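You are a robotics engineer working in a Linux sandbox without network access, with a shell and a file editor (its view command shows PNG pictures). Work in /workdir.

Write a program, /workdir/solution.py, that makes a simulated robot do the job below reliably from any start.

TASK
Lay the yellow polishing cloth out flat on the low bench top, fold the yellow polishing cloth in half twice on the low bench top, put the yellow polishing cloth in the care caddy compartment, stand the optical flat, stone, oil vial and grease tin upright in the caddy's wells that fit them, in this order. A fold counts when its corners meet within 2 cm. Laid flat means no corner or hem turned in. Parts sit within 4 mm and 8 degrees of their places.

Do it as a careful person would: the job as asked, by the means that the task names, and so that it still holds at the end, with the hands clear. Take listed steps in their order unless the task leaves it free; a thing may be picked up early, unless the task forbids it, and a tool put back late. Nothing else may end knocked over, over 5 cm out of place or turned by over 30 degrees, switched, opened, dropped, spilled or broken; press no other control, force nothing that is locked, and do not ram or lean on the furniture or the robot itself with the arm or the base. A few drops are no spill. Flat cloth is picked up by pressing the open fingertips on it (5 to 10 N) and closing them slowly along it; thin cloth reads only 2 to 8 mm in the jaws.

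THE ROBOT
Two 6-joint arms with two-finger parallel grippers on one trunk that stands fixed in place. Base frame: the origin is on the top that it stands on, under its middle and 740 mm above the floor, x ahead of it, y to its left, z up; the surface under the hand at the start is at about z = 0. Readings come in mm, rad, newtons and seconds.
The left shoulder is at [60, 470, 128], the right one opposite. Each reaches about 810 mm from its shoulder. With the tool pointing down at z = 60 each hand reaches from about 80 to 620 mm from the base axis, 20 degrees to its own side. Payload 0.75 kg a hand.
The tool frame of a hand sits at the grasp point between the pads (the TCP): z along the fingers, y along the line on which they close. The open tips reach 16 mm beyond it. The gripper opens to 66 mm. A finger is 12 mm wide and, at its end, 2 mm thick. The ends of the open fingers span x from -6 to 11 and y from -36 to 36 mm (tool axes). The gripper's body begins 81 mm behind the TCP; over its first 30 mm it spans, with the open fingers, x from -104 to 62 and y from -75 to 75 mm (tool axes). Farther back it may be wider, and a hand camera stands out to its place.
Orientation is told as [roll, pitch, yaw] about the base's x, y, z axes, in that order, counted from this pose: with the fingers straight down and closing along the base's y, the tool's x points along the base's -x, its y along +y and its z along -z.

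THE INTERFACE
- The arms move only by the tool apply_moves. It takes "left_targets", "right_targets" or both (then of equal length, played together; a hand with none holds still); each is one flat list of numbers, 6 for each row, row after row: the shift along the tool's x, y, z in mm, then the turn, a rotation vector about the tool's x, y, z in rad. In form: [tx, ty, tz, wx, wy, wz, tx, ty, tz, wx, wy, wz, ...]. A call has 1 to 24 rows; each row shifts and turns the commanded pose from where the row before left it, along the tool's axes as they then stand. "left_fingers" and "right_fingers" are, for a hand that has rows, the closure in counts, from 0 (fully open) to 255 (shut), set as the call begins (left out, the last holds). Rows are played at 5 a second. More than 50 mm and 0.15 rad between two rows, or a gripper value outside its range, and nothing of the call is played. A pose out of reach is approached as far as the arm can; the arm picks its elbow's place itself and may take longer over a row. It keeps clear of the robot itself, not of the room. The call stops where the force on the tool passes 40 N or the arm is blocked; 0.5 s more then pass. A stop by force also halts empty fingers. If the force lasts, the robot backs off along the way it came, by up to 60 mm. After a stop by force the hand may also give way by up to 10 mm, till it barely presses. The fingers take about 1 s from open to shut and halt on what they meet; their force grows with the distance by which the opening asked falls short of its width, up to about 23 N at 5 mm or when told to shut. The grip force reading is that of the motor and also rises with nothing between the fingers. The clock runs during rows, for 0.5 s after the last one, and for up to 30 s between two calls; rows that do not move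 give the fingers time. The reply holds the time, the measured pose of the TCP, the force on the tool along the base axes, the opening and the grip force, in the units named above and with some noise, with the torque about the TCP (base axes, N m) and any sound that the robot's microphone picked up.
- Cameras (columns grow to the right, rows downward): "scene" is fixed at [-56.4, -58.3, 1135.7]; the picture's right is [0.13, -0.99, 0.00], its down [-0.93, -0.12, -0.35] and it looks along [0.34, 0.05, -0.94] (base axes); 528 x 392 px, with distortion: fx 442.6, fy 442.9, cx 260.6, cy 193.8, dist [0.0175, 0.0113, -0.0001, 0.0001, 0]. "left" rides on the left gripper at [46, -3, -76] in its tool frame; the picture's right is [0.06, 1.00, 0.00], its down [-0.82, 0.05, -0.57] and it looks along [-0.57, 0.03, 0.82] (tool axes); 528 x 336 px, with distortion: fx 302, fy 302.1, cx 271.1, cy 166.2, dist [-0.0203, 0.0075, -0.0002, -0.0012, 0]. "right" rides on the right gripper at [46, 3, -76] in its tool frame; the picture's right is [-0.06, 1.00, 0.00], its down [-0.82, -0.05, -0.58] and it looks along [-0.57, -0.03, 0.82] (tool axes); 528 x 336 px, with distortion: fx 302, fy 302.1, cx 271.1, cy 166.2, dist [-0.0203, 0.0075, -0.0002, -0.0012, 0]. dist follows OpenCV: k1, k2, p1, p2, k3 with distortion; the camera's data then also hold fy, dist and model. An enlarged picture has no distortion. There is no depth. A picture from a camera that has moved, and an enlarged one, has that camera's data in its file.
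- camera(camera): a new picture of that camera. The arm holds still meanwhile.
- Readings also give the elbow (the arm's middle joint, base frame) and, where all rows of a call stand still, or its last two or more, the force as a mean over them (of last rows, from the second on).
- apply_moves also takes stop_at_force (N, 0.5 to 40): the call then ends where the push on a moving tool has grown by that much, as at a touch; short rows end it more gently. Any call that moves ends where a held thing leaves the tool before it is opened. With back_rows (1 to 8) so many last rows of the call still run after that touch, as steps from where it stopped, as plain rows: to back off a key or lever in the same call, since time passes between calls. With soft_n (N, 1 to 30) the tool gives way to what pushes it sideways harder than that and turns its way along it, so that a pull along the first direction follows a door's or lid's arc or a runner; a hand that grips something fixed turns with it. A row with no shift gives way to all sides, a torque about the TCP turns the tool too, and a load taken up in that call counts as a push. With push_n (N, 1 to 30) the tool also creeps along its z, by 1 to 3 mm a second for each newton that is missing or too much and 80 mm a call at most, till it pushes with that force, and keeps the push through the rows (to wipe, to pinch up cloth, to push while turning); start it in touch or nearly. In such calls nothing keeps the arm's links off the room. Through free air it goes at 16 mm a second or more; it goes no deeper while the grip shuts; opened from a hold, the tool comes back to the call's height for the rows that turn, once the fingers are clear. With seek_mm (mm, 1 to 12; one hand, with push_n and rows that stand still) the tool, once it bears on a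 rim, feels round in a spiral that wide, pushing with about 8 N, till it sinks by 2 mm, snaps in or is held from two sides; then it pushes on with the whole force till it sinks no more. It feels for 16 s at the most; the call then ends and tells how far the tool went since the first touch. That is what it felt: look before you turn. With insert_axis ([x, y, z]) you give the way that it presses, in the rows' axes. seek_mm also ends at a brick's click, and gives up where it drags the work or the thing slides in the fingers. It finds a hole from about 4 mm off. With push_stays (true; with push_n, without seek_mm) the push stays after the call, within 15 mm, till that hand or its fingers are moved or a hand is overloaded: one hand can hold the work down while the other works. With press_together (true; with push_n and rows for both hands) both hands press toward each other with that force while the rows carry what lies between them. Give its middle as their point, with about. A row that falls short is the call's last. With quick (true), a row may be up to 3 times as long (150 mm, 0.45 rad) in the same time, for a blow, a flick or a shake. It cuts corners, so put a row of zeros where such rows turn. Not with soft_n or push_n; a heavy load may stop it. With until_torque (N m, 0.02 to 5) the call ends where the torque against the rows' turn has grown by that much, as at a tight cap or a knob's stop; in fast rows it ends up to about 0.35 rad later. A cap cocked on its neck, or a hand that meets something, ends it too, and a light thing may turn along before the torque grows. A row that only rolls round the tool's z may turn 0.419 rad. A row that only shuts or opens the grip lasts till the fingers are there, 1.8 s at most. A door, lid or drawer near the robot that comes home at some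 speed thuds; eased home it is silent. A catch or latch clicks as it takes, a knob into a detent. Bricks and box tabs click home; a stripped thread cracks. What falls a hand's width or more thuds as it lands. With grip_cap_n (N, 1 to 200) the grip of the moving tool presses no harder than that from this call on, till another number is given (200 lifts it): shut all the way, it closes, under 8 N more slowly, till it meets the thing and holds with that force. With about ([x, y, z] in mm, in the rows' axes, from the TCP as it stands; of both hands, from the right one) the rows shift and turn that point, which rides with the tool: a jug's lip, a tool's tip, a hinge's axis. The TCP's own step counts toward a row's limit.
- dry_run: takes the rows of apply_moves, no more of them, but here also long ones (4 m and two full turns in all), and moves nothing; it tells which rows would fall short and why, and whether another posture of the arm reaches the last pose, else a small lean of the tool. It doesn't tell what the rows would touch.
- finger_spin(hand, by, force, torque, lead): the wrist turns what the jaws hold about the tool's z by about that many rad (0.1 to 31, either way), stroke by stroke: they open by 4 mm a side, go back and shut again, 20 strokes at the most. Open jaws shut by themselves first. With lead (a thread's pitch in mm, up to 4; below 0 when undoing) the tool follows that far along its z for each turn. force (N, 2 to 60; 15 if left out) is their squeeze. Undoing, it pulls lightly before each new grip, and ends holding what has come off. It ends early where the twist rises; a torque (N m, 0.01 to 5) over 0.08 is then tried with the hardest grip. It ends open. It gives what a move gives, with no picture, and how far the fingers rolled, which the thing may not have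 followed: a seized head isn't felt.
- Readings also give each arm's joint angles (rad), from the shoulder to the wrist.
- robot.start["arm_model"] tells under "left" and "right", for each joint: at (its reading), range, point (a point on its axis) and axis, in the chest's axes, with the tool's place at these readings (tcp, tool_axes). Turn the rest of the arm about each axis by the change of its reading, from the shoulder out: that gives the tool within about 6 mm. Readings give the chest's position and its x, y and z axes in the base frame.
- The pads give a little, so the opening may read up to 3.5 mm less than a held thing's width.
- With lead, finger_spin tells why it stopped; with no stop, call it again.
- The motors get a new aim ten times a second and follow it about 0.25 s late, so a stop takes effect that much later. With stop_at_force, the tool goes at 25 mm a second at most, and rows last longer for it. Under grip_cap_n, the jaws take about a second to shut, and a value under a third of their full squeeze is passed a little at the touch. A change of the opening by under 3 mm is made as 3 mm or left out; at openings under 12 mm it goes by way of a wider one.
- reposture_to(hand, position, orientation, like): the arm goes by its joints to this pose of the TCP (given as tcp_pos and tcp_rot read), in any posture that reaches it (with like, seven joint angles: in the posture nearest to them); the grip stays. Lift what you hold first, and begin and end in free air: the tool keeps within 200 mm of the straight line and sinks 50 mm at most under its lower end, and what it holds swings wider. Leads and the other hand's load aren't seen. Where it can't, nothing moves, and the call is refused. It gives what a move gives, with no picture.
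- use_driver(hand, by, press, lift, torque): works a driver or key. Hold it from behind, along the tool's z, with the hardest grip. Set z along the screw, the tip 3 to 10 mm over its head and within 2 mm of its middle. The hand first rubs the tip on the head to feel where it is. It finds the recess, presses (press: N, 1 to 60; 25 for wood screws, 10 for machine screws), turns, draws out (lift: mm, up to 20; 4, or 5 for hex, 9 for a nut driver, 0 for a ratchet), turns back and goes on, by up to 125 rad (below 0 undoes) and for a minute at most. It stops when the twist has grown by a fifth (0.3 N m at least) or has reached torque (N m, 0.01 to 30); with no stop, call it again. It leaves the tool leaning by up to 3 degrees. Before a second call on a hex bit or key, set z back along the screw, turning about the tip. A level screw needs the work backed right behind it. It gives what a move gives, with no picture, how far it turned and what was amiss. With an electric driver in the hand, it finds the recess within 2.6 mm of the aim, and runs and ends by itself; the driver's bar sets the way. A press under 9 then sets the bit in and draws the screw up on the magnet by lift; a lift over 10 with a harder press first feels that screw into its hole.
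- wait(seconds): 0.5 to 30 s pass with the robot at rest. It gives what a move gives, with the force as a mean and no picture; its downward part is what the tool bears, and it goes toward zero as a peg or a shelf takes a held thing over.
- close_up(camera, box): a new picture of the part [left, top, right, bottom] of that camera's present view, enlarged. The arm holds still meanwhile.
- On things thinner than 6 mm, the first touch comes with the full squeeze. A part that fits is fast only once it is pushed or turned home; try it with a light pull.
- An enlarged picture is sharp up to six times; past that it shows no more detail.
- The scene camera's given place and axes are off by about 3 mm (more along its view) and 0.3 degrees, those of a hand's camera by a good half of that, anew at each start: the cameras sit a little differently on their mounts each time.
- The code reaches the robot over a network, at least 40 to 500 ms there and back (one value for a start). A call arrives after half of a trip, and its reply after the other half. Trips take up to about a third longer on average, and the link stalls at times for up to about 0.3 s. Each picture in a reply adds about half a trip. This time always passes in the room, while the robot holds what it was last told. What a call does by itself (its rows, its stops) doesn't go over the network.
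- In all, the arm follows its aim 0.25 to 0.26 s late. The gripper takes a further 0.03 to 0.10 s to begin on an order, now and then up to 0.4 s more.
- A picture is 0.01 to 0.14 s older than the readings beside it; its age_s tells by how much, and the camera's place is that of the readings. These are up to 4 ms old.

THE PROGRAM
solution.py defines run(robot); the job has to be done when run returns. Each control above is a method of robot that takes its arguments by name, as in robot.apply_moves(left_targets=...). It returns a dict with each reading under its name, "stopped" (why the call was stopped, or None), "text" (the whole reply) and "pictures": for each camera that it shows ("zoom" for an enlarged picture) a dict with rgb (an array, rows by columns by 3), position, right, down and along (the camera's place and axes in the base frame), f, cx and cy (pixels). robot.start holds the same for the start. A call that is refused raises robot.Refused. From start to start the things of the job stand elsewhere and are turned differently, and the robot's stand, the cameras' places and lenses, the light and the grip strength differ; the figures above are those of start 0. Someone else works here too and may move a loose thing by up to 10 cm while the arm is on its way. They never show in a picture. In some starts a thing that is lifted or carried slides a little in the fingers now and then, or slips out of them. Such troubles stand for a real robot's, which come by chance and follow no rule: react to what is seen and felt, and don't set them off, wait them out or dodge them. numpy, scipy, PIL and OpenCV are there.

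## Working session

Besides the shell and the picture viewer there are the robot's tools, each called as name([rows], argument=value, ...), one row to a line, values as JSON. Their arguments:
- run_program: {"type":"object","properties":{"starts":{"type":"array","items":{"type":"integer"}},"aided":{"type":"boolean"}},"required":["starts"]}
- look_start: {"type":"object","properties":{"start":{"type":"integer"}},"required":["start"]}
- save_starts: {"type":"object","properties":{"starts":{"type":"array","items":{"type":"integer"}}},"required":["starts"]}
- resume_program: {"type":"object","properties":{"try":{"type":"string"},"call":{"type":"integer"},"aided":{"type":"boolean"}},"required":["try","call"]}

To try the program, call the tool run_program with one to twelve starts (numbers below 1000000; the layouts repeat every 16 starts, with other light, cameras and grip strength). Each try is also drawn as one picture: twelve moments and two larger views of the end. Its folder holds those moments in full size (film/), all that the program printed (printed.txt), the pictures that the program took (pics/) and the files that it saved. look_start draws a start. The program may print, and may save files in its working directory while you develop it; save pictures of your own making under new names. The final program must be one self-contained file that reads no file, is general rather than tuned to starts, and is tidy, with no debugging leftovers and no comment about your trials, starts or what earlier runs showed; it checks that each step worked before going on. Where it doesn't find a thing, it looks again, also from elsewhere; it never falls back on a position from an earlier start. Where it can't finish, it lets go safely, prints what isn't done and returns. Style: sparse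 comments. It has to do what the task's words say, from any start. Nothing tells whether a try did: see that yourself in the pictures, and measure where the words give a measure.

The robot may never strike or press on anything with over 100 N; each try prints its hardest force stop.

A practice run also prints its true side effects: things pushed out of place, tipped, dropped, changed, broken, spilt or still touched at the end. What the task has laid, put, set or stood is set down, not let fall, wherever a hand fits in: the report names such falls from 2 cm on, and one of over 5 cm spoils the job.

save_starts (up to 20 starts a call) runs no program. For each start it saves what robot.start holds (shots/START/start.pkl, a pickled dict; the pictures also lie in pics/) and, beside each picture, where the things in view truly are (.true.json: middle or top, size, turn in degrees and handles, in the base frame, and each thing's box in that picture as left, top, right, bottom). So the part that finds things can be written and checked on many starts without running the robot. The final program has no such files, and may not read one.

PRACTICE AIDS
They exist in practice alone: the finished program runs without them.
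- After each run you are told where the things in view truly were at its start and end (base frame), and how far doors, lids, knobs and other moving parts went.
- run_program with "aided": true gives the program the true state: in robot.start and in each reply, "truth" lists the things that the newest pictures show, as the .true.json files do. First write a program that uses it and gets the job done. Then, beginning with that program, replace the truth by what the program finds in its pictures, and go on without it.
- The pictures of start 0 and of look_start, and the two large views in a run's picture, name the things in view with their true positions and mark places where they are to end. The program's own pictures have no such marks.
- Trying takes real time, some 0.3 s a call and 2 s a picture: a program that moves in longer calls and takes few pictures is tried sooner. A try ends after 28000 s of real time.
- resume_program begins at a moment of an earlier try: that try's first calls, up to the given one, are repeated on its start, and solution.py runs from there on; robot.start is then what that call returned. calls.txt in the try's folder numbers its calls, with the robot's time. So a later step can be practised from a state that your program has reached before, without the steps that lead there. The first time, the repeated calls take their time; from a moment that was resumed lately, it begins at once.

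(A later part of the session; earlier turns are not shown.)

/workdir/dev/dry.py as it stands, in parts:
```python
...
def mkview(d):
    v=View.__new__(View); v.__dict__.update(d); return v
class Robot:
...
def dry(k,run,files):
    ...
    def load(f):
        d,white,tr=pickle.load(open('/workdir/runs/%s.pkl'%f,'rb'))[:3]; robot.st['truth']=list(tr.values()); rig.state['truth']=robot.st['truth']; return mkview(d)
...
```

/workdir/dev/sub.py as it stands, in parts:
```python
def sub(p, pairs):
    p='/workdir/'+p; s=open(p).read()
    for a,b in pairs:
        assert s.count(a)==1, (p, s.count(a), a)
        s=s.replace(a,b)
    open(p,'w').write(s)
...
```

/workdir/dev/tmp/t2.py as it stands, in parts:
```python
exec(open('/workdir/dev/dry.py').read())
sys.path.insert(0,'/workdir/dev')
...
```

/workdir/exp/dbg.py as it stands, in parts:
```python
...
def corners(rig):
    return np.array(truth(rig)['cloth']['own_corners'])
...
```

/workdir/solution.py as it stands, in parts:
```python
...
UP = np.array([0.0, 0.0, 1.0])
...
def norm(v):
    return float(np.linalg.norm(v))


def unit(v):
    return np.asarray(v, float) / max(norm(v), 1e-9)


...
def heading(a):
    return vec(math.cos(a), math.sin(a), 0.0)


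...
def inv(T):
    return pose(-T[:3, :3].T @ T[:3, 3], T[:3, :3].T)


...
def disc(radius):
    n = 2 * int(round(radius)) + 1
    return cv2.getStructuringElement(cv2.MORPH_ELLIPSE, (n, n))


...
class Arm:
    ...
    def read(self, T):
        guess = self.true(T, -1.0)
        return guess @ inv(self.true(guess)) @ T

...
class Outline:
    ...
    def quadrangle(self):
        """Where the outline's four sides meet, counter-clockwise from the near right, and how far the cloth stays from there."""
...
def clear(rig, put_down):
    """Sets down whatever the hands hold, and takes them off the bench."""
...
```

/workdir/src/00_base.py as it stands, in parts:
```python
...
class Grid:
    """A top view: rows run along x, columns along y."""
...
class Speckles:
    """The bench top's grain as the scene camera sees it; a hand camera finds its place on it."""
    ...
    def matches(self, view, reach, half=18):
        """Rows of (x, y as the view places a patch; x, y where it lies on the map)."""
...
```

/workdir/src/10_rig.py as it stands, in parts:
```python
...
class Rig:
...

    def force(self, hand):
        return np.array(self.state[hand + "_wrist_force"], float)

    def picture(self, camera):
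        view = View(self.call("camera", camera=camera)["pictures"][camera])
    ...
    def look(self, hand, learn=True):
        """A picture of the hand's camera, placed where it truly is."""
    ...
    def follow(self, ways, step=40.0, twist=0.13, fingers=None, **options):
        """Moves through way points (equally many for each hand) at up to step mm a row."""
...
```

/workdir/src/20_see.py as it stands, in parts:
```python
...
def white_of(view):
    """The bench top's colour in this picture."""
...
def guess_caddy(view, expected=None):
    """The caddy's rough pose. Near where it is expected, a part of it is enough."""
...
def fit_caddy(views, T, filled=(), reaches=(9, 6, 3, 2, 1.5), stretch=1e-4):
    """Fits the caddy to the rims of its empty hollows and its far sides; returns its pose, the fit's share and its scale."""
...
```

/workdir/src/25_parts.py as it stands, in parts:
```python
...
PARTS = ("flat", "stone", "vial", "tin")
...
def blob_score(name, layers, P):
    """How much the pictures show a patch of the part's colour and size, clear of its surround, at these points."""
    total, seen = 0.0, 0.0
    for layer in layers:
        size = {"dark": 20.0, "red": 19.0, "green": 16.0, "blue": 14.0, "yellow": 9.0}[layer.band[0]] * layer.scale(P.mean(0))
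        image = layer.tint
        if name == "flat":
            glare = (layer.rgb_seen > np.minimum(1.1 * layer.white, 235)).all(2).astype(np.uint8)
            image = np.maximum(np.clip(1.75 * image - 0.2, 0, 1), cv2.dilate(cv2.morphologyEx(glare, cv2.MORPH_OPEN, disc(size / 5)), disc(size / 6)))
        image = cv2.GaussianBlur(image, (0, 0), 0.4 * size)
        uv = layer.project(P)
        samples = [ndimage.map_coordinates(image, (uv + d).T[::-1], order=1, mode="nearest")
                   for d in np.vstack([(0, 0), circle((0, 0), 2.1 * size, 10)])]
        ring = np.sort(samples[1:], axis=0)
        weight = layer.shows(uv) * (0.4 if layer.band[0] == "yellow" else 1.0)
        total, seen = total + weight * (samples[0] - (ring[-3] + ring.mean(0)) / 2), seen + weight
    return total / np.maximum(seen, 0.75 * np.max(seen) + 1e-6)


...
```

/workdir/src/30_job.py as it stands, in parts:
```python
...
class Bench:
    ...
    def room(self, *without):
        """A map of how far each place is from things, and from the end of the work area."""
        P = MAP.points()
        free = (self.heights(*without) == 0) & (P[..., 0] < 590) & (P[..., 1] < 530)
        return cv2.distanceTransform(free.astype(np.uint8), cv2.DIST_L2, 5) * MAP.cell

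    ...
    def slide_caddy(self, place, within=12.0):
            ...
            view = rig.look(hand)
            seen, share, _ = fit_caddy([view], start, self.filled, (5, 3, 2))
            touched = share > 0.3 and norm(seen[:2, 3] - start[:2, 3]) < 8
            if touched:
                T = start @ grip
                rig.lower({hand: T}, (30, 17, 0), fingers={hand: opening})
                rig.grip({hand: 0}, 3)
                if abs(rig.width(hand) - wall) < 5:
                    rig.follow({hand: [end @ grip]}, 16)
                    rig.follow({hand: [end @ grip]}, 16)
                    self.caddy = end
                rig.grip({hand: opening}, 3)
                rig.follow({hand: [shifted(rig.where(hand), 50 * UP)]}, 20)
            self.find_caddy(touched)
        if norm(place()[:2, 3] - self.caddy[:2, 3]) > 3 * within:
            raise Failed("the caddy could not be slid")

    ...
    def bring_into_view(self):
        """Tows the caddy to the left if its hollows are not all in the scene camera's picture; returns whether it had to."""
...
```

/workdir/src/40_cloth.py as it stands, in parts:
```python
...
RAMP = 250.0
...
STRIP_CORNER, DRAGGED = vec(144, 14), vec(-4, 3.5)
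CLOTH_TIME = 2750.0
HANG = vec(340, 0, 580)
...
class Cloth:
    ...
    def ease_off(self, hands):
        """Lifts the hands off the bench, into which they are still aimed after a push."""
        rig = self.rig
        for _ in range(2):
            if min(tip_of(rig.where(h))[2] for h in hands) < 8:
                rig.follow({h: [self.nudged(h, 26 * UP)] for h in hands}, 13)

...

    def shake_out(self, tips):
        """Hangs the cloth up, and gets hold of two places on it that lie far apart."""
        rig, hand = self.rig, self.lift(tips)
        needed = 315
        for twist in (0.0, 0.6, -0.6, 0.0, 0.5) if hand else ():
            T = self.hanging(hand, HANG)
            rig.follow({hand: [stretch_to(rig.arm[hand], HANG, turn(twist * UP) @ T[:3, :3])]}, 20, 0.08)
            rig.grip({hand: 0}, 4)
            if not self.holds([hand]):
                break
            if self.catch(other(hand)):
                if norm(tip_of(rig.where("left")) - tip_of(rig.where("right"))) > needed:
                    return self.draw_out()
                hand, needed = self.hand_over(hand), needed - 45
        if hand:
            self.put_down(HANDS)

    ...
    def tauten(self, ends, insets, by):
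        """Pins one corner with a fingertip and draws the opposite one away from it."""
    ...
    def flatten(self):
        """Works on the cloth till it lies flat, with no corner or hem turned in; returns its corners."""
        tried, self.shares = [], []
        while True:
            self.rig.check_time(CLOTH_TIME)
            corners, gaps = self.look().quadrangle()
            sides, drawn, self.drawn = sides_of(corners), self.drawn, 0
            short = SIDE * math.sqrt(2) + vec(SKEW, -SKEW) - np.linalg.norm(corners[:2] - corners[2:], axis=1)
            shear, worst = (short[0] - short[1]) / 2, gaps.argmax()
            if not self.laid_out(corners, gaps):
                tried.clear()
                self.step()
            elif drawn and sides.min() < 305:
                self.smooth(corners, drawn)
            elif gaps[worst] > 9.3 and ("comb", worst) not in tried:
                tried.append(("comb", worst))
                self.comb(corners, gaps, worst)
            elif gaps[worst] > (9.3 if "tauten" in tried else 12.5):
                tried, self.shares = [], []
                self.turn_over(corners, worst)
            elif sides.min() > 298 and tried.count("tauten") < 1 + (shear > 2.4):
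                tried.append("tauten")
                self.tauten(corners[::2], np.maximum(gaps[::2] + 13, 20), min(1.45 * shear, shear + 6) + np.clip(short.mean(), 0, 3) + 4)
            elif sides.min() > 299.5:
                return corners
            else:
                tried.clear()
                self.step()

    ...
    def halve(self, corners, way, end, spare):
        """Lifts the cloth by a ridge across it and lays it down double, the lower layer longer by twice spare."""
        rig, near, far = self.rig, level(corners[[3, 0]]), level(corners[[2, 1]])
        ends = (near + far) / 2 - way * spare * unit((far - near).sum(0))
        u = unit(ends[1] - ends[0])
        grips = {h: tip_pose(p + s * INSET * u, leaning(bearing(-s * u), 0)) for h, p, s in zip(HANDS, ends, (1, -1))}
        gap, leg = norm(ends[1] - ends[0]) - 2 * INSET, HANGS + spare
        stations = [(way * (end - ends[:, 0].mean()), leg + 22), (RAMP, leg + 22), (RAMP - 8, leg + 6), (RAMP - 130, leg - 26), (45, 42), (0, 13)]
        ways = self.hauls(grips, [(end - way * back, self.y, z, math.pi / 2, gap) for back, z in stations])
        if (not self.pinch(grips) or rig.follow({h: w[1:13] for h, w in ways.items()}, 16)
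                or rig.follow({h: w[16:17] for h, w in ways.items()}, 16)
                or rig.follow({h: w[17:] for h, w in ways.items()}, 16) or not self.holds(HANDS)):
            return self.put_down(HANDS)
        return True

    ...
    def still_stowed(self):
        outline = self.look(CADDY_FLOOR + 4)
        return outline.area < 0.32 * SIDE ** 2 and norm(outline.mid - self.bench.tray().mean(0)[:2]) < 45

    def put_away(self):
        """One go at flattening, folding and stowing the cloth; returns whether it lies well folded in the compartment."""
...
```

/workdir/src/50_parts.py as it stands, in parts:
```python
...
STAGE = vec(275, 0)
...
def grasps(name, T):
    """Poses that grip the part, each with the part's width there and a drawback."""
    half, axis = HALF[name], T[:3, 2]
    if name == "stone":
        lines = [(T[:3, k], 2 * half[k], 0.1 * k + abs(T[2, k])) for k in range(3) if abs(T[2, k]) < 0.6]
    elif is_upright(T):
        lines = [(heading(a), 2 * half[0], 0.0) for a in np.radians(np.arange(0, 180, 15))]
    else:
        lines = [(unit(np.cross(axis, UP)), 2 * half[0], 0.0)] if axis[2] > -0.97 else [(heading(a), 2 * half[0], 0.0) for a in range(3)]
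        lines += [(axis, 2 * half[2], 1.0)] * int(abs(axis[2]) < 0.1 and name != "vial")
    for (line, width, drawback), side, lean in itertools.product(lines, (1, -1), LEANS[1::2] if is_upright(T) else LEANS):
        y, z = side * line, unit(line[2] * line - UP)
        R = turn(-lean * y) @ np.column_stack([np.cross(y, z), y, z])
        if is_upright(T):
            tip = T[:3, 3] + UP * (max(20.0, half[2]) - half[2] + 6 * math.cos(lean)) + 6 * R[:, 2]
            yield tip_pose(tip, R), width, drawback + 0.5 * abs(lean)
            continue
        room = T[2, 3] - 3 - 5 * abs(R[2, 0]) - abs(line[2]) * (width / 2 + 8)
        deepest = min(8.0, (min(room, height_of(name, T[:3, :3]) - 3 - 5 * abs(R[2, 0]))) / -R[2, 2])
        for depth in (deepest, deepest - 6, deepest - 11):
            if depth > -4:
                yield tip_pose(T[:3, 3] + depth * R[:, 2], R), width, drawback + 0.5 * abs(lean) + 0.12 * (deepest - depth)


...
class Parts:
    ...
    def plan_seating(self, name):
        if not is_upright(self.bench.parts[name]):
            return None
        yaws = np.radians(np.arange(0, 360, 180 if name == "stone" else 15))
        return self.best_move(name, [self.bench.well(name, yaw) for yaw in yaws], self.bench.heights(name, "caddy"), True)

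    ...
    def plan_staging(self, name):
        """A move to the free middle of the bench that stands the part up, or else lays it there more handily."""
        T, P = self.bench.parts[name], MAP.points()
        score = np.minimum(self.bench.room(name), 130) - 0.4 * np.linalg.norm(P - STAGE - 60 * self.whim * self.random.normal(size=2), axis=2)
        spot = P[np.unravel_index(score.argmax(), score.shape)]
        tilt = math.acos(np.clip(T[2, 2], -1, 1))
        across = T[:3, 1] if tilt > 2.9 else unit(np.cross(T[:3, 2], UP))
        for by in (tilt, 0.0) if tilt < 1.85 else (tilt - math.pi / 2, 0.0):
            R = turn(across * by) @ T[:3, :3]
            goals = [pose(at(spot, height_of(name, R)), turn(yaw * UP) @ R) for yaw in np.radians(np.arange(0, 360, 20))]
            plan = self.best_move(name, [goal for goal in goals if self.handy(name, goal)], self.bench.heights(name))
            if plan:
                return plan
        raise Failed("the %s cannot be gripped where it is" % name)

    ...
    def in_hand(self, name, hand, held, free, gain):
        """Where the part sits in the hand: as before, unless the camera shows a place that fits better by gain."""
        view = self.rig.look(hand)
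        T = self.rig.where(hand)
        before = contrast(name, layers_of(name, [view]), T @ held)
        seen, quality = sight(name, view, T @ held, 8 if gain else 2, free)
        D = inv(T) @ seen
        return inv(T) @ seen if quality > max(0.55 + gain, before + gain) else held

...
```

```bash
cd /workdir/dev; cat > ed.py <<'E'
from sub import *
sub('src/10_rig.py',[("""    def force(self, hand):
        return np.array(self.state[hand + "_wrist_force"], float)

""","")])
sub('src/50_parts.py',[("        D = inv(T) @ seen\n",""),
("""        score = np.minimum(self.bench.room(name), 130) - 0.4 * np.linalg.norm(P - STAGE - 60 * self.whim * self.random.normal(size=2), axis=2)
""","""        wanted = STAGE + 60 * self.whim * self.random.normal(size=2)
        score = np.minimum(self.bench.room(name), 130) - 0.4 * np.linalg.norm(P - wanted, axis=2)
"""),
("""            lines = [(unit(np.cross""","""            lines = [(unit(np.cross""") if 0 else
("""        lines = [(unit(np.cross(axis, UP)), 2 * half[0], 0.0)] if axis[2] > -0.97 else [(heading(a), 2 * half[0], 0.0) for a in range(3)]
""","""        across = [unit(np.cross(axis, UP))] if axis[2] > -0.97 else [heading(a) for a in range(3)]
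        lines = [(line, 2 * half[0], 0.0) for line in across]
""")])
sub('src/25_parts.py',[("""            image = np.maximum(np.clip(1.75 * image - 0.2, 0, 1), cv2.dilate(cv2.morphologyEx(glare, cv2.MORPH_OPEN, disc(size / 5)), disc(size / 6)))
""","""            glare = cv2.dilate(cv2.morphologyEx(glare, cv2.MORPH_OPEN, disc(size / 5)), disc(size / 6))
            image = np.maximum(np.clip(1.75 * image - 0.2, 0, 1), glare)
""")])
sub('src/40_cloth.py',[("CLOTH_TIME = 2750.0","CLOTH_TIME = 2800.0"),
("""                self.tauten(corners[::2], np.maximum(gaps[::2] + 13, 20), min(1.45 * shear, shear + 6) + np.clip(short.mean(), 0, 3) + 4)
""","""                by = min(1.45 * shear, shear + 6) + np.clip(short.mean(), 0, 3) + 4
                self.tauten(corners[::2], np.maximum(gaps[::2] + 13, 20), by)
"""),
("(RAMP - 8, leg + 6), (RAMP - 130","(RAMP - 8, leg + 6),\n                    (RAMP - 130"),
("{h: w[1:13] for h, w in ways.items()}, 16)","{h: w[1:13] + 2 * w[12:13] for h, w in ways.items()}, 16)"),
("{h: w[16:17] for h, w in ways.items()}, 16)","{h: 3 * w[16:17] for h, w in ways.items()}, 16)"),
])
sub('src/30_job.py',[("""                    rig.follow({hand: [end @ grip]}, 16)
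                    rig.follow({hand: [end @ grip]}, 16)
""","""                    for _ in range(2):
                        rig.follow({hand: [end @ grip]}, 16)
""")])
E
python3 ed.py; cd ..; python3 build.py; python3 dev/unused.py; grep -n "#" solution.py; cd dev/tmp; cat > t.py <<'E'
exec(open('/workdir/dev/dry.py').read())
rig,bench,cloth=dry(0,'070_start0',['080_start0/c01','080_start0/f0','080_start0/f0','070_start0/g0'])
d=pickle.load(open('/workdir/runs/080_start0/s0.pkl','rb'))[0]; rig.zoom=lambda P: mkview(d)
cloth.mm=cloth.mismatch
cloth.mismatch=lambda *a,**k: cloth.mm(*a,**k)-30
cloth.flatten=lambda: cloth.look().quadrangle()[0]
bench.slide_caddy=lambda place,within=12: print('slide',place()[:2,3],bench.caddy[:2,3])
print(cloth.put_away()); print(cloth.still_stowed()); print(bench.bring_into_view())
parts=Parts(bench)
for n in PARTS: print(n,bool(parts.plan_seating(n)),parts.plan_staging(n)[0])
rig,bench,cloth=dry(0,'070_start0',['084_start54/c%02d'%k for k in range(2,12)])
for m in ('spread','shake_out','smooth','comb','turn_over','tauten'):
    def f(*a,m=m):
        print(m,end=' '); rig.state['time_s']+=300
    setattr(cloth,m,f)
try: cloth.flatten()
except OutOfTime as e: print(e)
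clear(rig,parts.abandon)
E
timeout 300 python3 t.py
```

```text
unused globals []
unread attrs set()
long lines []
29:# ---------------------------------------------------------------- geometry
95:# ---------------------------------------------------------------- cameras
223:# ---------------------------------------------------------------- arms
292:# ---------------------------------------------------------------- motion and looking
598:# ---------------------------------------------------------------- finding things
918:# ---------------------------------------------------------------- finding the parts
923:# Coloured bands: colour, radius, lower and upper end, and whether each end's face shows that colour.
1139:# ---------------------------------------------------------------- the bench and the caddy
1381:# ---------------------------------------------------------------- the cloth
1396:# The second fold swings one end of the strip about its middle: bearing and rise in degrees, and slack.
1463:        # Pressing makes the soft arm creep away from its shoulder.
1522:    # ------------------------------------------------------------ bringing the corners out
1625:    # ------------------------------------------------------------ two hands
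1749:        # Doubled hems cast shade as folds do, so the legs of a triangle are taken on trust.
1818:    # ------------------------------------------------------------ folding
1962:# ---------------------------------------------------------------- standing the parts in their wells
2243:        # The dark flat hardly stands out from its well; if it does not show, the push to the floor has to tell.
2275:# ---------------------------------------------------------------- the job
slide [ 402.21854048 -451.57676804] [ 402.21854048 -451.57676804]
The cloth's corners lie about 19 mm apart on the bench.
The cloth's corners lie about 24 mm apart in the compartment.
True
True
False
flat False left
stone False left
vial False left
tin False left
spread spread spread spread shake_out spread spread spread shake_out spread the time allowed is used up
```

run_program(starts=[56,57,58,59,60,61,62,63,64,65,66,67], aided=false)

```text
start 56: the program ran to its end; ended at 1222 s after 673 calls; force stops 0; side effects: none; picture: runs/085_start56/film.png
truly, at the start (base frame, mm): yellow polishing cloth middle [527.0, 373.0, 22.0], its own corners [[572.0, 365.0, 1.0], [553.0, 469.0, 1.0], [581.0, 357.0, 1.0], [474.0, 273.0, 1.0]], 21% lying open; low bench top top [230.0, -200.0, 0.0], turned 90.0 degrees; care caddy compartment top [439.0, -254.0, 5.0], turned 20.0 degrees; wooden care caddy middle [427.0, -221.0, 11.0], turned 20.0 degrees; round optical flat middle [241.0, 474.0, 34.0], turned 18.0 degrees; red deburring stone middle [242.0, 312.0, 35.0], turned 78.0 degrees; small oil vial middle [303.0, 415.0, 54.0], turned 60.0 degrees; small grease tin middle [247.0, 367.0, 36.0], turned 119.0 degrees; grey care kit board middle [249.0, 346.0, 9.0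], turned 78.0 degrees
truly, at the end (base frame, mm): yellow polishing cloth middle [433.0, -255.0, 9.0], its own corners [[330.0, -218.0, 8.0], [335.0, -218.0, 6.0], [336.0, -216.0, 11.0], [333.0, -226.0, 11.0]], 26% lying open; low bench top top [230.0, -200.0, 0.0], turned 90.0 degrees; care caddy compartment top [436.0, -256.0, 5.0], turned 19.0 degrees; wooden care caddy middle [424.0, -223.0, 11.0], turned 19.0 degrees; round optical flat middle [248.0, 546.0, 16.0], turned -37.0 degrees; red deburring stone middle [242.0, 312.0, 35.0], turned 78.0 degrees; small oil vial middle [303.0, 415.0, 54.0], turned 60.0 degrees; small grease tin middle [247.0, 367.0, 36.0], turned 119.0 degrees; grey care kit board middle [249.0, 346.0, 9.0], turned 78.0 degrees
The cloth's corners lie about 18 mm apart on the bench.
The cloth's corners lie about 13 mm apart on the bench.
The cloth's corners lie about 11 mm apart in the compartment.
Trouble: the flat cannot be gripped where it is
Trouble: the flat cannot be gripped where it is
Trouble: the flat cannot be gripped where it is
Stopped: the flat cannot be gripped where it is
Not done: flat in its well; stone in its well; vial in its well; tin in its well

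start 57: the program ran to its end; ended at 1980 s after 1062 calls; force stops 0; side effects: none; picture: runs/085_start57/film.png
truly, at the start (base frame, mm): yellow polishing cloth middle [509.0, 318.0, 18.0], its own corners [[553.0, 319.0, 1.0], [500.0, 398.0, 1.0], [573.0, 329.0, 5.0], [446.0, 218.0, 1.0]], 22% lying open; low bench top top [230.0, -200.0, 0.0], turned 90.0 degrees; care caddy compartment top [443.0, -281.0, 5.0], turned -8.0 degrees; wooden care caddy middle [447.0, -246.0, 11.0], turned -8.0 degrees; round optical flat middle [258.0, 430.0, 34.0], turned 174.0 degrees; red deburring stone middle [308.0, 295.0, 9.0], turned 164.0 degrees; small oil vial middle [202.0, 219.0, 54.0], turned 142.0 degrees; small grease tin middle [173.0, 361.0, 18.0], turned -105.0 degrees; grey care kit board middle [241.0, 320.0, 9.0], turned 74.0 degrees
truly, at the end (base frame, mm): yellow polishing cloth middle [452.0, -278.0, 11.0], its own corners [[386.0, -195.0, 23.0], [389.0, -198.0, 6.0], [387.0, -196.0, 8.0], [381.0, -194.0, 11.0]], 25% lying open; low bench top top [230.0, -200.0, 0.0], turned 90.0 degrees; care caddy compartment top [442.0, -281.0, 5.0], turned -9.0 degrees; wooden care caddy middle [448.0, -246.0, 11.0], turned -9.0 degrees; round optical flat middle [382.0, -123.0, 21.0], turned 90.0 degrees; red deburring stone middle [443.0, -133.0, 22.0], turned 171.0 degrees; small oil vial middle [495.0, -140.0, 41.0], turned 101.0 degrees; small grease tin middle [554.0, -149.0, 23.0], turned -41.0 degrees
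The cloth's corners lie about 18 mm apart on the bench.
The cloth's corners lie about 12 mm apart on the bench.
The cloth's corners lie about 4 mm apart in the compartment.
Done.

start 58: the program ran to its end; ended at 2864 s after 1319 calls; force stops 0; side effects: none; picture: runs/085_start58/film.png
truly, at the start (base frame, mm): yellow polishing cloth middle [547.0, 367.0, 21.0], its own corners [[584.0, 370.0, 1.0], [526.0, 456.0, 1.0], [608.0, 385.0, 8.0], [496.0, 216.0, 1.0]], 21% lying open; low bench top top [230.0, -200.0, 0.0], turned 90.0 degrees; care caddy compartment top [353.0, -81.0, 5.0], turned -148.0 degrees; wooden care caddy middle [372.0, -111.0, 11.0], turned -148.0 degrees; round optical flat middle [296.0, 234.0, 34.0], turned 40.0 degrees; red deburring stone middle [199.0, 304.0, 9.0], turned -63.0 degrees; small oil vial middle [297.0, 400.0, 54.0], turned 77.0 degrees; small grease tin middle [234.0, 376.0, 36.0], turned 35.0 degrees; grey care kit board middle [272.0, 359.0, 9.0], turned 91.0 degrees
truly, at the end (base frame, mm): yellow polishing cloth middle [374.0, 104.0, 8.0], its own corners [[243.0, -8.0, 11.0], [246.0, 221.0, 1.0], [497.0, 211.0, 1.0], [459.0, -24.0, 1.0]], 60% lying open; low bench top top [230.0, -200.0, 0.0], turned 90.0 degrees; care caddy compartment top [357.0, -81.0, 5.0], turned -147.0 degrees; wooden care caddy middle [376.0, -110.0, 11.0], turned -147.0 degrees; round optical flat middle [296.0, 234.0, 34.0], turned 40.0 degrees; red deburring stone middle [199.0, 304.0, 9.0], turned -63.0 degrees; small oil vial middle [297.0, 400.0, 54.0], turned 77.0 degrees; small grease tin middle [234.0, 376.0, 36.0], turned 35.0 degrees; grey care kit board middle [272.0, 359.0, 9.0], turned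 91.0 degrees
The cloth's corners lie about 19 mm apart on the bench.
The cloth's corners lie about 21 mm apart on the bench.
The cloth's corners lie about 36 mm apart on the bench.
Stopped: the time allowed is used up
Not done: cloth laid flat, folded and put in the compartment; flat in its well; stone in its well; vial in its well; tin in its well

start 59: the program ran to its end; ended at 2837 s after 1453 calls; force stops 0; side effects: none; picture: runs/085_start59/film.png
truly, at the start (base frame, mm): yellow polishing cloth middle [522.0, 449.0, 20.0], its own corners [[570.0, 465.0, 1.0], [501.0, 567.0, 1.0], [591.0, 446.0, 1.0], [498.0, 327.0, 1.0]], 21% lying open; low bench top top [230.0, -150.0, 0.0], turned 90.0 degrees; care caddy compartment top [347.0, -239.0, 5.0], turned -73.0 degrees; wooden care caddy middle [380.0, -229.0, 11.0], turned -73.0 degrees; round optical flat middle [204.0, 520.0, 22.0], turned -155.0 degrees; red deburring stone middle [326.0, 322.0, 9.0], turned 34.0 degrees; small oil vial middle [229.0, 326.0, 54.0], turned 146.0 degrees; small grease tin middle [256.0, 382.0, 36.0], turned 87.0 degrees; grey care kit board middle [255.0, 354.0, 9.0], turned 87.0 degrees
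truly, at the end (base frame, mm): yellow polishing cloth middle [301.0, -36.0, 6.0], its own corners [[338.0, -117.0, 18.0], [386.0, -104.0, 18.0], [411.0, 99.0, 2.0], [347.0, 106.0, 6.0]], 46% lying open; low bench top top [230.0, -150.0, 0.0], turned 90.0 degrees; care caddy compartment top [349.0, -240.0, 5.0], turned -73.0 degrees; wooden care caddy middle [383.0, -230.0, 11.0], turned -73.0 degrees; round optical flat middle [204.0, 520.0, 22.0], turned -155.0 degrees; red deburring stone middle [326.0, 322.0, 9.0], turned 34.0 degrees; small oil vial middle [229.0, 326.0, 54.0], turned 146.0 degrees; small grease tin middle [256.0, 382.0, 36.0], turned 87.0 degrees; grey care kit board middle [255.0, 354.0, 9.0], turned 87.0 degrees
The cloth's corners lie about 30 mm apart on the bench.
The cloth's corners lie about 19 mm apart on the bench.
The cloth's corners lie about 53 mm apart on the bench.
Stopped: the time allowed is used up
Not done: cloth laid flat, folded and put in the compartment; flat in its well; stone in its well; vial in its well; tin in its well

start 60: the program ran to its end; ended at 2844 s after 1456 calls; force stops 0; side effects: none; picture: runs/085_start60/film.png
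truly, at the start (base frame, mm): yellow polishing cloth middle [536.0, 315.0, 21.0], its own corners [[582.0, 315.0, 1.0], [539.0, 408.0, 1.0], [586.0, 314.0, 78.0], [463.0, 174.0, 1.0]], 22% lying open; low bench top top [280.0, -200.0, 0.0], turned 90.0 degrees; care caddy compartment top [452.0, -345.0, 5.0], turned 11.0 degrees; wooden care caddy middle [445.0, -310.0, 11.0], turned 11.0 degrees; round optical flat middle [390.0, 338.0, 22.0], turned -69.0 degrees; red deburring stone middle [284.0, 301.0, 35.0], turned 160.0 degrees; small oil vial middle [398.0, 272.0, 14.0], turned -76.0 degrees; small grease tin middle [293.0, 377.0, 36.0], turned 104.0 degrees; grey care kit board middle [300.0, 350.0, 9.0], turned 104.0 degrees
truly, at the end (base frame, mm): yellow polishing cloth middle [364.0, -38.0, 5.0], its own corners [[228.0, -207.0, 1.0], [245.0, 46.0, 1.0], [508.0, 118.0, 5.0], [521.0, -141.0, 1.0]], 83% lying open; low bench top top [280.0, -200.0, 0.0], turned 90.0 degrees; care caddy compartment top [459.0, -345.0, 5.0], turned 12.0 degrees; wooden care caddy middle [451.0, -310.0, 11.0], turned 12.0 degrees; round optical flat middle [390.0, 338.0, 22.0], turned -69.0 degrees; red deburring stone middle [284.0, 301.0, 35.0], turned 160.0 degrees; small oil vial middle [398.0, 272.0, 14.0], turned -76.0 degrees; small grease tin middle [293.0, 377.0, 36.0], turned 104.0 degrees
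The cloth's corners lie about 25 mm apart on the bench.
The cloth's corners lie about 19 mm apart on the bench.
The cloth's corners lie about 19 mm apart on the bench.
Stopped: the time allowed is used up
Not done: cloth laid flat, folded and put in the compartment; flat in its well; stone in its well; vial in its well; tin in its well

start 61: the program ran to its end; ended at 2877 s after 1272 calls; force stops 0; side effects: none; picture: runs/085_start61/film.png
truly, at the start (base frame, mm): yellow polishing cloth middle [487.0, 368.0, 18.0], its own corners [[530.0, 388.0, 1.0], [440.0, 444.0, 1.0], [528.0, 427.0, 6.0], [465.0, 230.0, 1.0]], 22% lying open; low bench top top [230.0, -200.0, 0.0], turned 90.0 degrees; care caddy compartment top [374.0, -143.0, 5.0], turned -127.0 degrees; wooden care caddy middle [402.0, -163.0, 11.0], turned -127.0 degrees; round optical flat middle [306.0, 417.0, 22.0], turned 101.0 degrees; red deburring stone middle [194.0, 228.0, 9.0], turned 41.0 degrees; small oil vial middle [338.0, 328.0, 14.0], turned -78.0 degrees; small grease tin middle [213.0, 377.0, 36.0], turned 155.0 degrees; grey care kit board middle [253.0, 295.0, 9.0], turned 101.0 degrees
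truly, at the end (base frame, mm): yellow polishing cloth middle [330.0, 43.0, 6.0], its own corners [[463.0, 192.0, 1.0], [156.0, 129.0, 5.0], [251.0, -115.0, 2.0], [443.0, -49.0, 1.0]], 67% lying open; low bench top top [230.0, -200.0, 0.0], turned 90.0 degrees; care caddy compartment top [376.0, -142.0, 5.0], turned -127.0 degrees; wooden care caddy middle [403.0, -164.0, 11.0], turned -127.0 degrees; round optical flat middle [306.0, 417.0, 22.0], turned 101.0 degrees; red deburring stone middle [194.0, 228.0, 9.0], turned 41.0 degrees; small oil vial middle [338.0, 328.0, 14.0], turned -78.0 degrees; small grease tin middle [213.0, 377.0, 36.0], turned 155.0 degrees
The cloth's corners lie about 68 mm apart on the bench.
The cloth's corners lie about 28 mm apart on the bench.
The cloth's corners lie about 21 mm apart on the bench.
The cloth's corners lie about 20 mm apart on the bench.
Stopped: the time allowed is used up
Not done: cloth laid flat, folded and put in the compartment; flat in its well; stone in its well; vial in its well; tin in its well

start 62: the program ran to its end; ended at 3474 s after 1641 calls; force stops 0; side effects: none; picture: runs/085_start62/film.png
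truly, at the start (base frame, mm): yellow polishing cloth middle [510.0, 432.0, 19.0], its own corners [[554.0, 440.0, 1.0], [471.0, 527.0, 1.0], [574.0, 477.0, 1.0], [492.0, 295.0, 1.0]], 21% lying open; low bench top top [230.0, -200.0, 0.0], turned 90.0 degrees; care caddy compartment top [348.0, -220.0, 5.0], turned -33.0 degrees; wooden care caddy middle [367.0, -191.0, 11.0], turned -33.0 degrees; round optical flat middle [320.0, 498.0, 22.0], turned 98.0 degrees; red deburring stone middle [282.0, 308.0, 35.0], turned -95.0 degrees; small oil vial middle [341.0, 416.0, 14.0], turned 97.0 degrees; small grease tin middle [218.0, 475.0, 36.0], turned -42.0 degrees; grey care kit board middle [252.0, 386.0, 9.0], turned 99.0 degrees
truly, at the end (base frame, mm): yellow polishing cloth middle [351.0, -227.0, 10.0], its own corners [[333.0, -124.0, 17.0], [324.0, -122.0, 6.0], [323.0, -121.0, 8.0], [319.0, -129.0, 12.0]], 26% lying open; low bench top top [230.0, -200.0, 0.0], turned 90.0 degrees; care caddy compartment top [352.0, -219.0, 5.0], turned -34.0 degrees; wooden care caddy middle [371.0, -190.0, 11.0], turned -34.0 degrees; round optical flat middle [367.0, -51.0, 21.0], turned -12.0 degrees; red deburring stone middle [416.0, -86.0, 22.0], turned 145.0 degrees; small oil vial middle [458.0, -115.0, 41.0], turned 51.0 degrees; small grease tin middle [508.0, -147.0, 23.0], turned -128.0 degrees; grey care kit board middle [252.0, 386.0, 9.0], turned 99.0 degrees
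The cloth's corners lie about 52 mm apart on the bench.
The cloth's corners lie about 24 mm apart on the bench.
The cloth's corners lie about 34 mm apart on the bench.
The cloth's corners lie about 15 mm apart on the bench.
The cloth's corners lie about 13 mm apart in the compartment.
Done.

start 63: the program ran to its end; ended at 1464 s after 824 calls; force stops 0; side effects: none; picture: runs/085_start63/film.png
truly, at the start (base frame, mm): yellow polishing cloth middle [471.0, 363.0, 21.0], its own corners [[527.0, 377.0, 1.0], [456.0, 460.0, 1.0], [549.0, 370.0, 1.0], [431.0, 242.0, 1.0]], 22% lying open; low bench top top [230.0, -150.0, 0.0], turned 90.0 degrees; care caddy compartment top [361.0, -55.0, 5.0], turned -134.0 degrees; wooden care caddy middle [386.0, -79.0, 11.0], turned -134.0 degrees; round optical flat middle [224.0, 499.0, 34.0], turned 51.0 degrees; red deburring stone middle [260.0, 285.0, 35.0], turned 176.0 degrees; small oil vial middle [327.0, 460.0, 14.0], turned 82.0 degrees; small grease tin middle [313.0, 383.0, 18.0], turned -98.0 degrees; grey care kit board middle [230.0, 388.0, 9.0], turned 86.0 degrees
truly, at the end (base frame, mm): yellow polishing cloth middle [362.0, -60.0, 11.0], its own corners [[364.0, 50.0, 11.0], [372.0, 44.0, 8.0], [372.0, 44.0, 6.0], [374.0, 44.0, 10.0]], 26% lying open; low bench top top [230.0, -150.0, 0.0], turned 90.0 degrees; care caddy compartment top [353.0, -54.0, 5.0], turned -138.0 degrees; wooden care caddy middle [377.0, -79.0, 11.0], turned -138.0 degrees; round optical flat middle [515.0, -107.0, 21.0], turned -88.0 degrees; red deburring stone middle [469.0, -149.0, 22.0], turned -138.0 degrees; small oil vial middle [431.0, -184.0, 41.0], turned -148.0 degrees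; small grease tin middle [387.0, -223.0, 23.0], turned -52.0 degrees; grey care kit board middle [230.0, 388.0, 9.0], turned 86.0 degrees
The cloth's corners lie about 15 mm apart on the bench.
The cloth's corners lie about 13 mm apart in the compartment.
Done.

start 64: the program ran to its end; ended at 1029 s after 567 calls; force stops 0; side effects: none; picture: runs/085_start64/film.png
truly, at the start (base frame, mm): yellow polishing cloth middle [420.0, 336.0, 20.0], its own corners [[476.0, 338.0, 1.0], [420.0, 444.0, 16.0], [404.0, 343.0, 84.0], [357.0, 239.0, 1.0]], 24% lying open; low bench top top [230.0, -200.0, 0.0], turned 90.0 degrees; care caddy compartment top [417.0, -125.0, 5.0], turned 161.0 degrees; wooden care caddy middle [405.0, -158.0, 11.0], turned 161.0 degrees; round optical flat middle [302.0, 496.0, 34.0], turned -50.0 degrees; red deburring stone middle [232.0, 338.0, 35.0], turned 44.0 degrees; small oil vial middle [245.0, 252.0, 54.0], turned 174.0 degrees; small grease tin middle [267.0, 402.0, 36.0], turned 88.0 degrees; grey care kit board middle [266.0, 375.0, 9.0], turned 88.0 degrees
truly, at the end (base frame, mm): yellow polishing cloth middle [431.0, -121.0, 11.0], its own corners [[390.0, -22.0, 7.0], [388.0, -20.0, 9.0], [388.0, -23.0, 10.0], [403.0, -24.0, 11.0]], 25% lying open; low bench top top [230.0, -200.0, 0.0], turned 90.0 degrees; care caddy compartment top [419.0, -124.0, 5.0], turned 161.0 degrees; wooden care caddy middle [408.0, -157.0, 11.0], turned 161.0 degrees; round optical flat middle [453.0, -289.0, 21.0], turned 172.0 degrees; red deburring stone middle [393.0, -270.0, 22.0], turned -20.0 degrees; small oil vial middle [342.0, -253.0, 41.0], turned 96.0 degrees; small grease tin middle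 [288.0, -234.0, 23.0], turned -21.0 degrees; grey care kit board middle [266.0, 374.0, 9.0], turned 88.0 degrees
The cloth's corners lie about 14 mm apart on the bench.
The cloth's corners lie about 15 mm apart in the compartment.
Done.

start 65: the program ran to its end; ended at 798 s after 492 calls; force stops 0; side effects: none; picture: runs/085_start65/film.png
truly, at the start (base frame, mm): yellow polishing cloth middle [495.0, 391.0, 22.0], its own corners [[538.0, 412.0, 1.0], [456.0, 480.0, 1.0], [553.0, 392.0, 1.0], [508.0, 238.0, 1.0]], 21% lying open; low bench top top [230.0, -200.0, 0.0], turned 90.0 degrees; care caddy compartment top [440.0, -223.0, 5.0], turned 6.0 degrees; wooden care caddy middle [436.0, -189.0, 11.0], turned 6.0 degrees; round optical flat middle [223.0, 482.0, 34.0], turned -4.0 degrees; red deburring stone middle [230.0, 322.0, 35.0], turned -124.0 degrees; small oil vial middle [331.0, 261.0, 14.0], turned -89.0 degrees; small grease tin middle [342.0, 400.0, 18.0], turned -89.0 degrees; grey care kit board middle [256.0, 375.0, 9.0], turned 89.0 degrees
truly, at the end (base frame, mm): yellow polishing cloth middle [440.0, -222.0, 9.0], its own corners [[348.0, -168.0, 11.0], [353.0, -163.0, 11.0], [354.0, -164.0, 6.0], [350.0, -165.0, 8.0]], 26% lying open; low bench top top [230.0, -200.0, 0.0], turned 90.0 degrees; care caddy compartment top [442.0, -226.0, 5.0], turned 6.0 degrees; wooden care caddy middle [438.0, -191.0, 11.0], turned 6.0 degrees; round optical flat middle [345.0, -87.0, 21.0], turned -89.0 degrees; red deburring stone middle [406.0, -81.0, 22.0], turned -175.0 degrees; small oil vial middle [459.0, -76.0, 41.0], turned 144.0 degrees; small grease tin middle [517.0, -72.0, 23.0], turned 54.0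 degrees; grey care kit board middle [255.0, 374.0, 9.0], turned 89.0 degrees
The cloth's corners lie about 14 mm apart on the bench.
The cloth's corners lie about 12 mm apart in the compartment.
Done.

start 66: the program ran to its end; ended at 939 s after 511 calls; force stops 0; side effects: none; picture: runs/085_start66/film.png
truly, at the start (base frame, mm): yellow polishing cloth middle [489.0, 368.0, 22.0], its own corners [[537.0, 363.0, 1.0], [501.0, 458.0, 1.0], [549.0, 340.0, 11.0], [413.0, 237.0, 1.0]], 22% lying open; low bench top top [230.0, -200.0, 0.0], turned 90.0 degrees; care caddy compartment top [429.0, -220.0, 5.0], turned 142.0 degrees; wooden care caddy middle [408.0, -248.0, 11.0], turned 142.0 degrees; round optical flat middle [235.0, 467.0, 34.0], turned -59.0 degrees; red deburring stone middle [230.0, 386.0, 35.0], turned 106.0 degrees; small oil vial middle [335.0, 214.0, 14.0], turned -165.0 degrees; small grease tin middle [298.0, 402.0, 36.0], turned 79.0 degrees; grey care kit board middle [265.0, 370.0, 9.0], turned 100.0 degrees
truly, at the end (base frame, mm): yellow polishing cloth middle [434.0, -217.0, 10.0], its own corners [[412.0, -112.0, 8.0], [415.0, -110.0, 7.0], [419.0, -112.0, 6.0], [425.0, -116.0, 11.0]], 26% lying open; low bench top top [230.0, -200.0, 0.0], turned 90.0 degrees; care caddy compartment top [431.0, -220.0, 5.0], turned 143.0 degrees; wooden care caddy middle [410.0, -248.0, 11.0], turned 143.0 degrees; round optical flat middle [410.0, -386.0, 21.0], turned 159.0 degrees; red deburring stone middle [360.0, -350.0, 22.0], turned -37.0 degrees; small oil vial middle [319.0, -319.0, 41.0], turned -13.0 degrees; small grease tin middle [273.0, -285.0, 23.0], turned -129.0 degrees; grey care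 kit board middle [265.0, 371.0, 9.0], turned 100.0 degrees
The cloth's corners lie about 17 mm apart on the bench.
The cloth's corners lie about 13 mm apart in the compartment.
Done.

start 67: the program ran to its end; ended at 159 s after 136 calls; force stops 0; side effects: none; picture: runs/085_start67/film.png
truly, at the start (base frame, mm): yellow polishing cloth middle [539.0, 371.0, 20.0], its own corners [[598.0, 403.0, 3.0], [514.0, 431.0, 1.0], [491.0, 429.0, 34.0], [562.0, 249.0, 1.0]], 24% lying open; low bench top top [280.0, -200.0, 0.0], turned 90.0 degrees; care caddy compartment top [461.0, -242.0, 5.0], turned 10.0 degrees; wooden care caddy middle [454.0, -208.0, 11.0], turned 10.0 degrees; round optical flat middle [344.0, 467.0, 34.0], turned 7.0 degrees; red deburring stone middle [331.0, 397.0, 35.0], turned 177.0 degrees; small oil vial middle [162.0, 305.0, 14.0], turned 67.0 degrees; small grease tin middle [323.0, 237.0, 18.0], turned -112.0 degrees; grey care kit board middle [288.0, 359.0, 9.0], turned 68.0 degrees
truly, at the end (base frame, mm): yellow polishing cloth middle [539.0, 371.0, 20.0], its own corners [[598.0, 403.0, 3.0], [514.0, 431.0, 1.0], [491.0, 429.0, 34.0], [562.0, 249.0, 1.0]], 24% lying open; low bench top top [280.0, -200.0, 0.0], turned 90.0 degrees; care caddy compartment top [461.0, -242.0, 5.0], turned 10.0 degrees; wooden care caddy middle [454.0, -208.0, 11.0], turned 10.0 degrees; round optical flat middle [344.0, 467.0, 34.0], turned 7.0 degrees; red deburring stone middle [331.0, 397.0, 35.0], turned 177.0 degrees; small oil vial middle [162.0, 305.0, 14.0], turned 67.0 degrees; small grease tin middle [323.0, 237.0, 18.0], turned -112.0 degrees; grey care kit board middle [288.0, 359.0, 9.0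], turned 68.0 degrees
Trouble: the left hand's camera finds no bearings on the bench
Trouble: the left hand's camera finds no bearings on the bench
Trouble: the left hand's camera finds no bearings on the bench
Stopped: the left hand's camera finds no bearings on the bench
Not done: cloth laid flat, folded and put in the compartment; flat in its well; stone in its well; vial in its well; tin in its well; caddy in its place
```

```bash
cd /workdir; cp solution.py solution_085.py; cp -r src src_085; ls runs/085_start67 runs/085_start67/pics | head -120 | tr '\n' ' '; sed -n 1,50p runs/085_start67/calls.txt | cut -c1-160; cat runs/085_start67/pics/$(ls runs/085_start67/pics | grep left.json | sed -n 3p); ls runs/085_start56/pics | grep png | tail -60 | tr '\n' ' '; cat dev/lib.py dev/c1.py dev/mont.py
```

```text
runs/085_start67: calls.txt film film.png pics printed.txt solution.py  runs/085_start67/pics: 000_left.json 000_left.png 000_right.json 000_right.png 000_scene.json 000_scene.png 001_scene.json 001_scene.png 006_scene.json 006_scene.png 007_scene.json 007_scene.png 008_zoom.json 008_zoom.png 009_scene.json 009_scene.png 010_zoom.json 010_zoom.png 011_zoom.json 011_zoom.png 012_zoom.json 012_zoom.png 013_zoom.json 013_zoom.png 014_zoom.json 014_zoom.png 015_zoom.json 015_zoom.png 016_zoom.json 016_zoom.png 017_zoom.json 017_zoom.png 018_zoom.json 018_zoom.png 019_zoom.json 019_zoom.png 020_zoom.json 020_zoom.png 021_zoom.json 021_zoom.png 022_zoom.json 022_zoom.png 023_zoom.json 023_zoom.png 024_zoom.json 024_zoom.png 025_zoom.json 025_zoom.png 026_zoom.json 026_zoom.png 028_zoom.json 028_zoom.png 032_left.json 032_left.png 033_left.json 033_left.png 037_left.json 037_left.png 041_left.json 041_left.png 045_left.json 045_left.png 049_left.json 049_left.png 052_left.json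 052_left.png 058_scene.json 058_scene.png 059_scene.json 059_scene.png 060_zoom.json 060_zoom.png 061_scene.json 061_scene.png 062_zoom.json 062_zoom.png 063_zoom.json 063_zoom.png 064_zoom.json 064_zoom.png 065_zoom.json 065_zoom.png 066_zoom.json 066_zoom.png 067_zoom.json 067_zoom.png 068_zoom.json 068_zoom.png 069_zoom.json 069_zoom.png 070_zoom.json 070_zoom.png 071_zoom.json 071_zoom.png 072_zoom.json 072_zoom.png 073_zoom.json 073_zoom.png 074_zoom.json 074_zoom.png 075_zoom.json 075_zoom.png 076_zoom.json 076_zoom.png 077_zoom.json 077_zoom.png 078_zoom.json 078_zoom.png 080_zoom.json 080_zoom.png 084_left.json 1 0.1 s camera
2 5.9 s apply_moves
3 7.0 s apply_moves
4 8.1 s apply_moves
5 8.3 s camera
6 8.6 s camera
7 9.6 s close_up
8 9.9 s camera
9 10.2 s close_up
10 10.5 s close_up
11 10.8 s close_up
12 11.0 s close_up
13 11.3 s close_up
14 11.7 s close_up
15 12.0 s close_up
16 12.3 s close_up
17 12.6 s close_up
18 12.9 s close_up
19 13.2 s close_up
20 13.4 s close_up
21 13.8 s close_up
22 14.1 s close_up
23 14.4 s close_up
24 14.7 s close_up
25 15.0 s close_up
26 15.3 s close_up
27 22.8 s apply_moves
28 23.9 s apply_moves
29 24.1 s camera
30 24.4 s camera
31 28.1 s apply_moves
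32 29.2 s apply_moves
33 29.4 s camera
34 33.0 s apply_moves
35 34.1 s apply_moves
36 34.3 s camera
37 39.2 s apply_moves
38 40.3 s apply_moves
39 40.5 s camera
40 44.2 s apply_moves
41 45.3 s apply_moves
42 45.5 s camera
43 49.2 s apply_moves
44 50.3 s apply_moves
45 50.5 s camera
46 56.2 s apply_moves
47 57.1 s apply_moves
48 58.2 s apply_moves
49 58.4 s camera
50 58.7 s camera
{"position": [355.9, 177.7, 208.2], "right": [0.1304, 0.9915, 0.0017], "down": [0.8073, -0.1071, 0.5803], "along": [0.5755, -0.0744, -0.8144], "f": 302.0, "cx": 271.1, "cy": 166.2, "fy": 302.1, "dist": [-0.0203, 0.0075, -0.0002, -0.0012, 0], "model": "radial", "age_s": 0.045}588_scene.png 589_zoom.png 590_scene.png 591_zoom.png 610_scene.png 611_zoom.png 612_scene.png 613_zoom.png 614_scene.png 615_zoom.png 619_left.png 623_left.png 626_left.png 632_left.png 641_scene.png 642_zoom.png 643_scene.png 644_zoom.png 645_zoom.png 646_zoom.png 647_zoom.png 648_scene.png 649_zoom.png 650_zoom.png 651_zoom.png 652_zoom.png 653_zoom.png 654_zoom.png 655_zoom.png 656_zoom.png 657_zoom.png 658_zoom.png 659_zoom.png 660_zoom.png 661_zoom.png 662_zoom.png 663_zoom.png 664_zoom.png 665_zoom.png 666_zoom.png 667_zoom.png 668_zoom.png 669_zoom.png 673_right.png 676_right.png 679_scene.png 680_zoom.png 684_right.png 687_right.png 690_scene.png 691_zoom.png 695_right.png 698_right.png 701_scene.png 702_zoom.png 705_right.png 717_scene.png 718_zoom.png 719_scene.png 720_zoom.png import glob,pickle,sys,os
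src=''.join(open(p).read() for p in sorted(glob.glob('/workdir/src/*.py')))
def log(*a): pass
exec(compile(src,'src','exec'))
np.set_printoptions(precision=2, suppress=True, linewidth=200)
def mkview(d):
    v=View.__new__(View); v.__dict__.update(d); return v
def sheet(ims,c,out='/workdir/dev/m.png',scale=1.0):
    ims=[cv2.resize(i,None,fx=scale,fy=scale,interpolation=cv2.INTER_AREA) if scale!=1 else i for i in ims]
    h=max(i.shape[0] for i in ims);w=max(i.shape[1] for i in ims)
    M=np.zeros((h*((len(ims)+c-1)//c),w*min(c,len(ims)),3),np.uint8)
    for k,i in enumerate(ims): M[k//c*h:k//c*h+i.shape[0],k%c*w:k%c*w+i.shape[1]]=i
    cv2.imwrite(out,M[...,::-1])
def text(im,s,at=(3,14),col=(255,0,0),size=0.45):
    cv2.putText(im,str(s),tuple(int(a) for a in at),cv2.FONT_HERSHEY_SIMPLEX,size,col,1,cv2.LINE_AA)
from lib import *
import json
def load(p):
    d=json.load(open(p.replace('.png','.json'))); d['rgb']=cv2.imread(p)[...,::-1]
    if 'f' not in d: print(d.keys())
    return View(d)
if __name__=='__main__':
    ims=[]
    for s in (16,18,20,21,22,27):
        ps=sorted(glob.glob('../runs/081_start%d/pics/*_scene.png'%s))
        v0=load(ps[1]); W=white_of(v0)
        v=load(ps[-1]); v.white=W
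        m=colours(v)
        im=v.rgb.copy(); mm=np.zeros_like(im); mm[m['wood']]=(255,128,0); mm[m['green']]=(0,255,0); mm[m['yellow']]=(255,255,0)
        layers = [(BENCH.warp(v, m[c].astype(np.float32), CADDY_TOP), lambda g, T, w=c == "wood": paint_caddy(g, T, w)) for c in ("wood", "green")]
        sc,T=best_match(layers, 195, np.radians(np.arange(0, 360, 4))); print(s,ps[-1],sc,T[:2,3],math.degrees(yaw_of(T)),W)
        ims+=[cv2.resize(x[60:300,240:500],None,fx=1.4,fy=1.4) for x in (im,mm)]
    sheet(ims,4)
import sys
from PIL import Image, ImageDraw
def mont(files,out,cols=3,scale=1.0):
    ims=[Image.open(f).convert('RGB') for f in files]
    ims=[i.resize((int(i.width*scale),int(i.height*scale)),Image.LANCZOS) for i in ims]
    w=max(i.width for i in ims);h=max(i.height for i in ims)
    rows=(len(ims)+cols-1)//cols
    M=Image.new('RGB',(w*min(cols,len(ims)),h*rows))
    for k,i in enumerate(ims):
        ImageDraw.Draw(i).text((3,3),files[k].split('/')[-1][:-4],fill=(255,0,0))
        M.paste(i,((k%cols)*w,(k//cols)*h))
    M.save(out)
if __name__=='__main__':
    mont(sys.argv[3:],'/workdir/dev/m.png',int(sys.argv[1]),float(sys.argv[2]))
```

```bash
cd /workdir/dev; R=../runs/085_start67/pics; python3 mont.py 3 1.0 $R/009_scene.png $R/017_zoom.png $R/018_zoom.png $R/033_left.png $R/037_left.png $R/041_left.png $R/045_left.png $R/049_left.png $R/052_left.png; cat > r1.py <<'E'
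from c1 import *
R='../runs/085_start67/pics/'
sc=load(R+'009_scene.png'); W=white_of(sc); print(W)
from scipy import ndimage
z=[load(p) for p in sorted(glob.glob(R+'0[12]*_zoom.png'))]
g=guess_caddy.__call__
sc.white=W; T=guess_caddy(sc); v=load(R+'008_zoom.png'); print(fit_caddy([v],T,stretch=0.01)[1:])
sp=Speckles(z,Grid((0,-560),(680,600)))
print(sp.known.mean())
for n in (33,37,41,45,49,52):
    v=load(R+'%03d_left.png'%n)
    for reach in (32,45,60):
        m=sp.matches(v,reach)
        k=0
        if len(m)>=4:
            a=cv2.estimateAffine2D(m[:,:2].copy(),m[:,2:].copy(),ransacReprojThreshold=2.0)[1].ravel()>0; k=a.sum()
            print(n,reach,len(m),k,(m[a,2:]-m[a,:2]).mean(0),(m[a,2:]-m[a,:2]).std(0))
        else: print(n,reach,len(m))
E
python3 r1.py
```

```text
[122.5 102.   96. ]
(np.float64(0.8270944741532977), np.float64(0.9962190869153017))
0.014897312373225152
33 32 0
33 45 0
33 60 0
37 32 0
37 45 0
37 60 0
41 32 0
41 45 0
41 60 0
45 32 0
45 45 0
45 60 0
49 32 0
49 45 0
49 60 0
52 32 0
52 45 0
52 60 0
```

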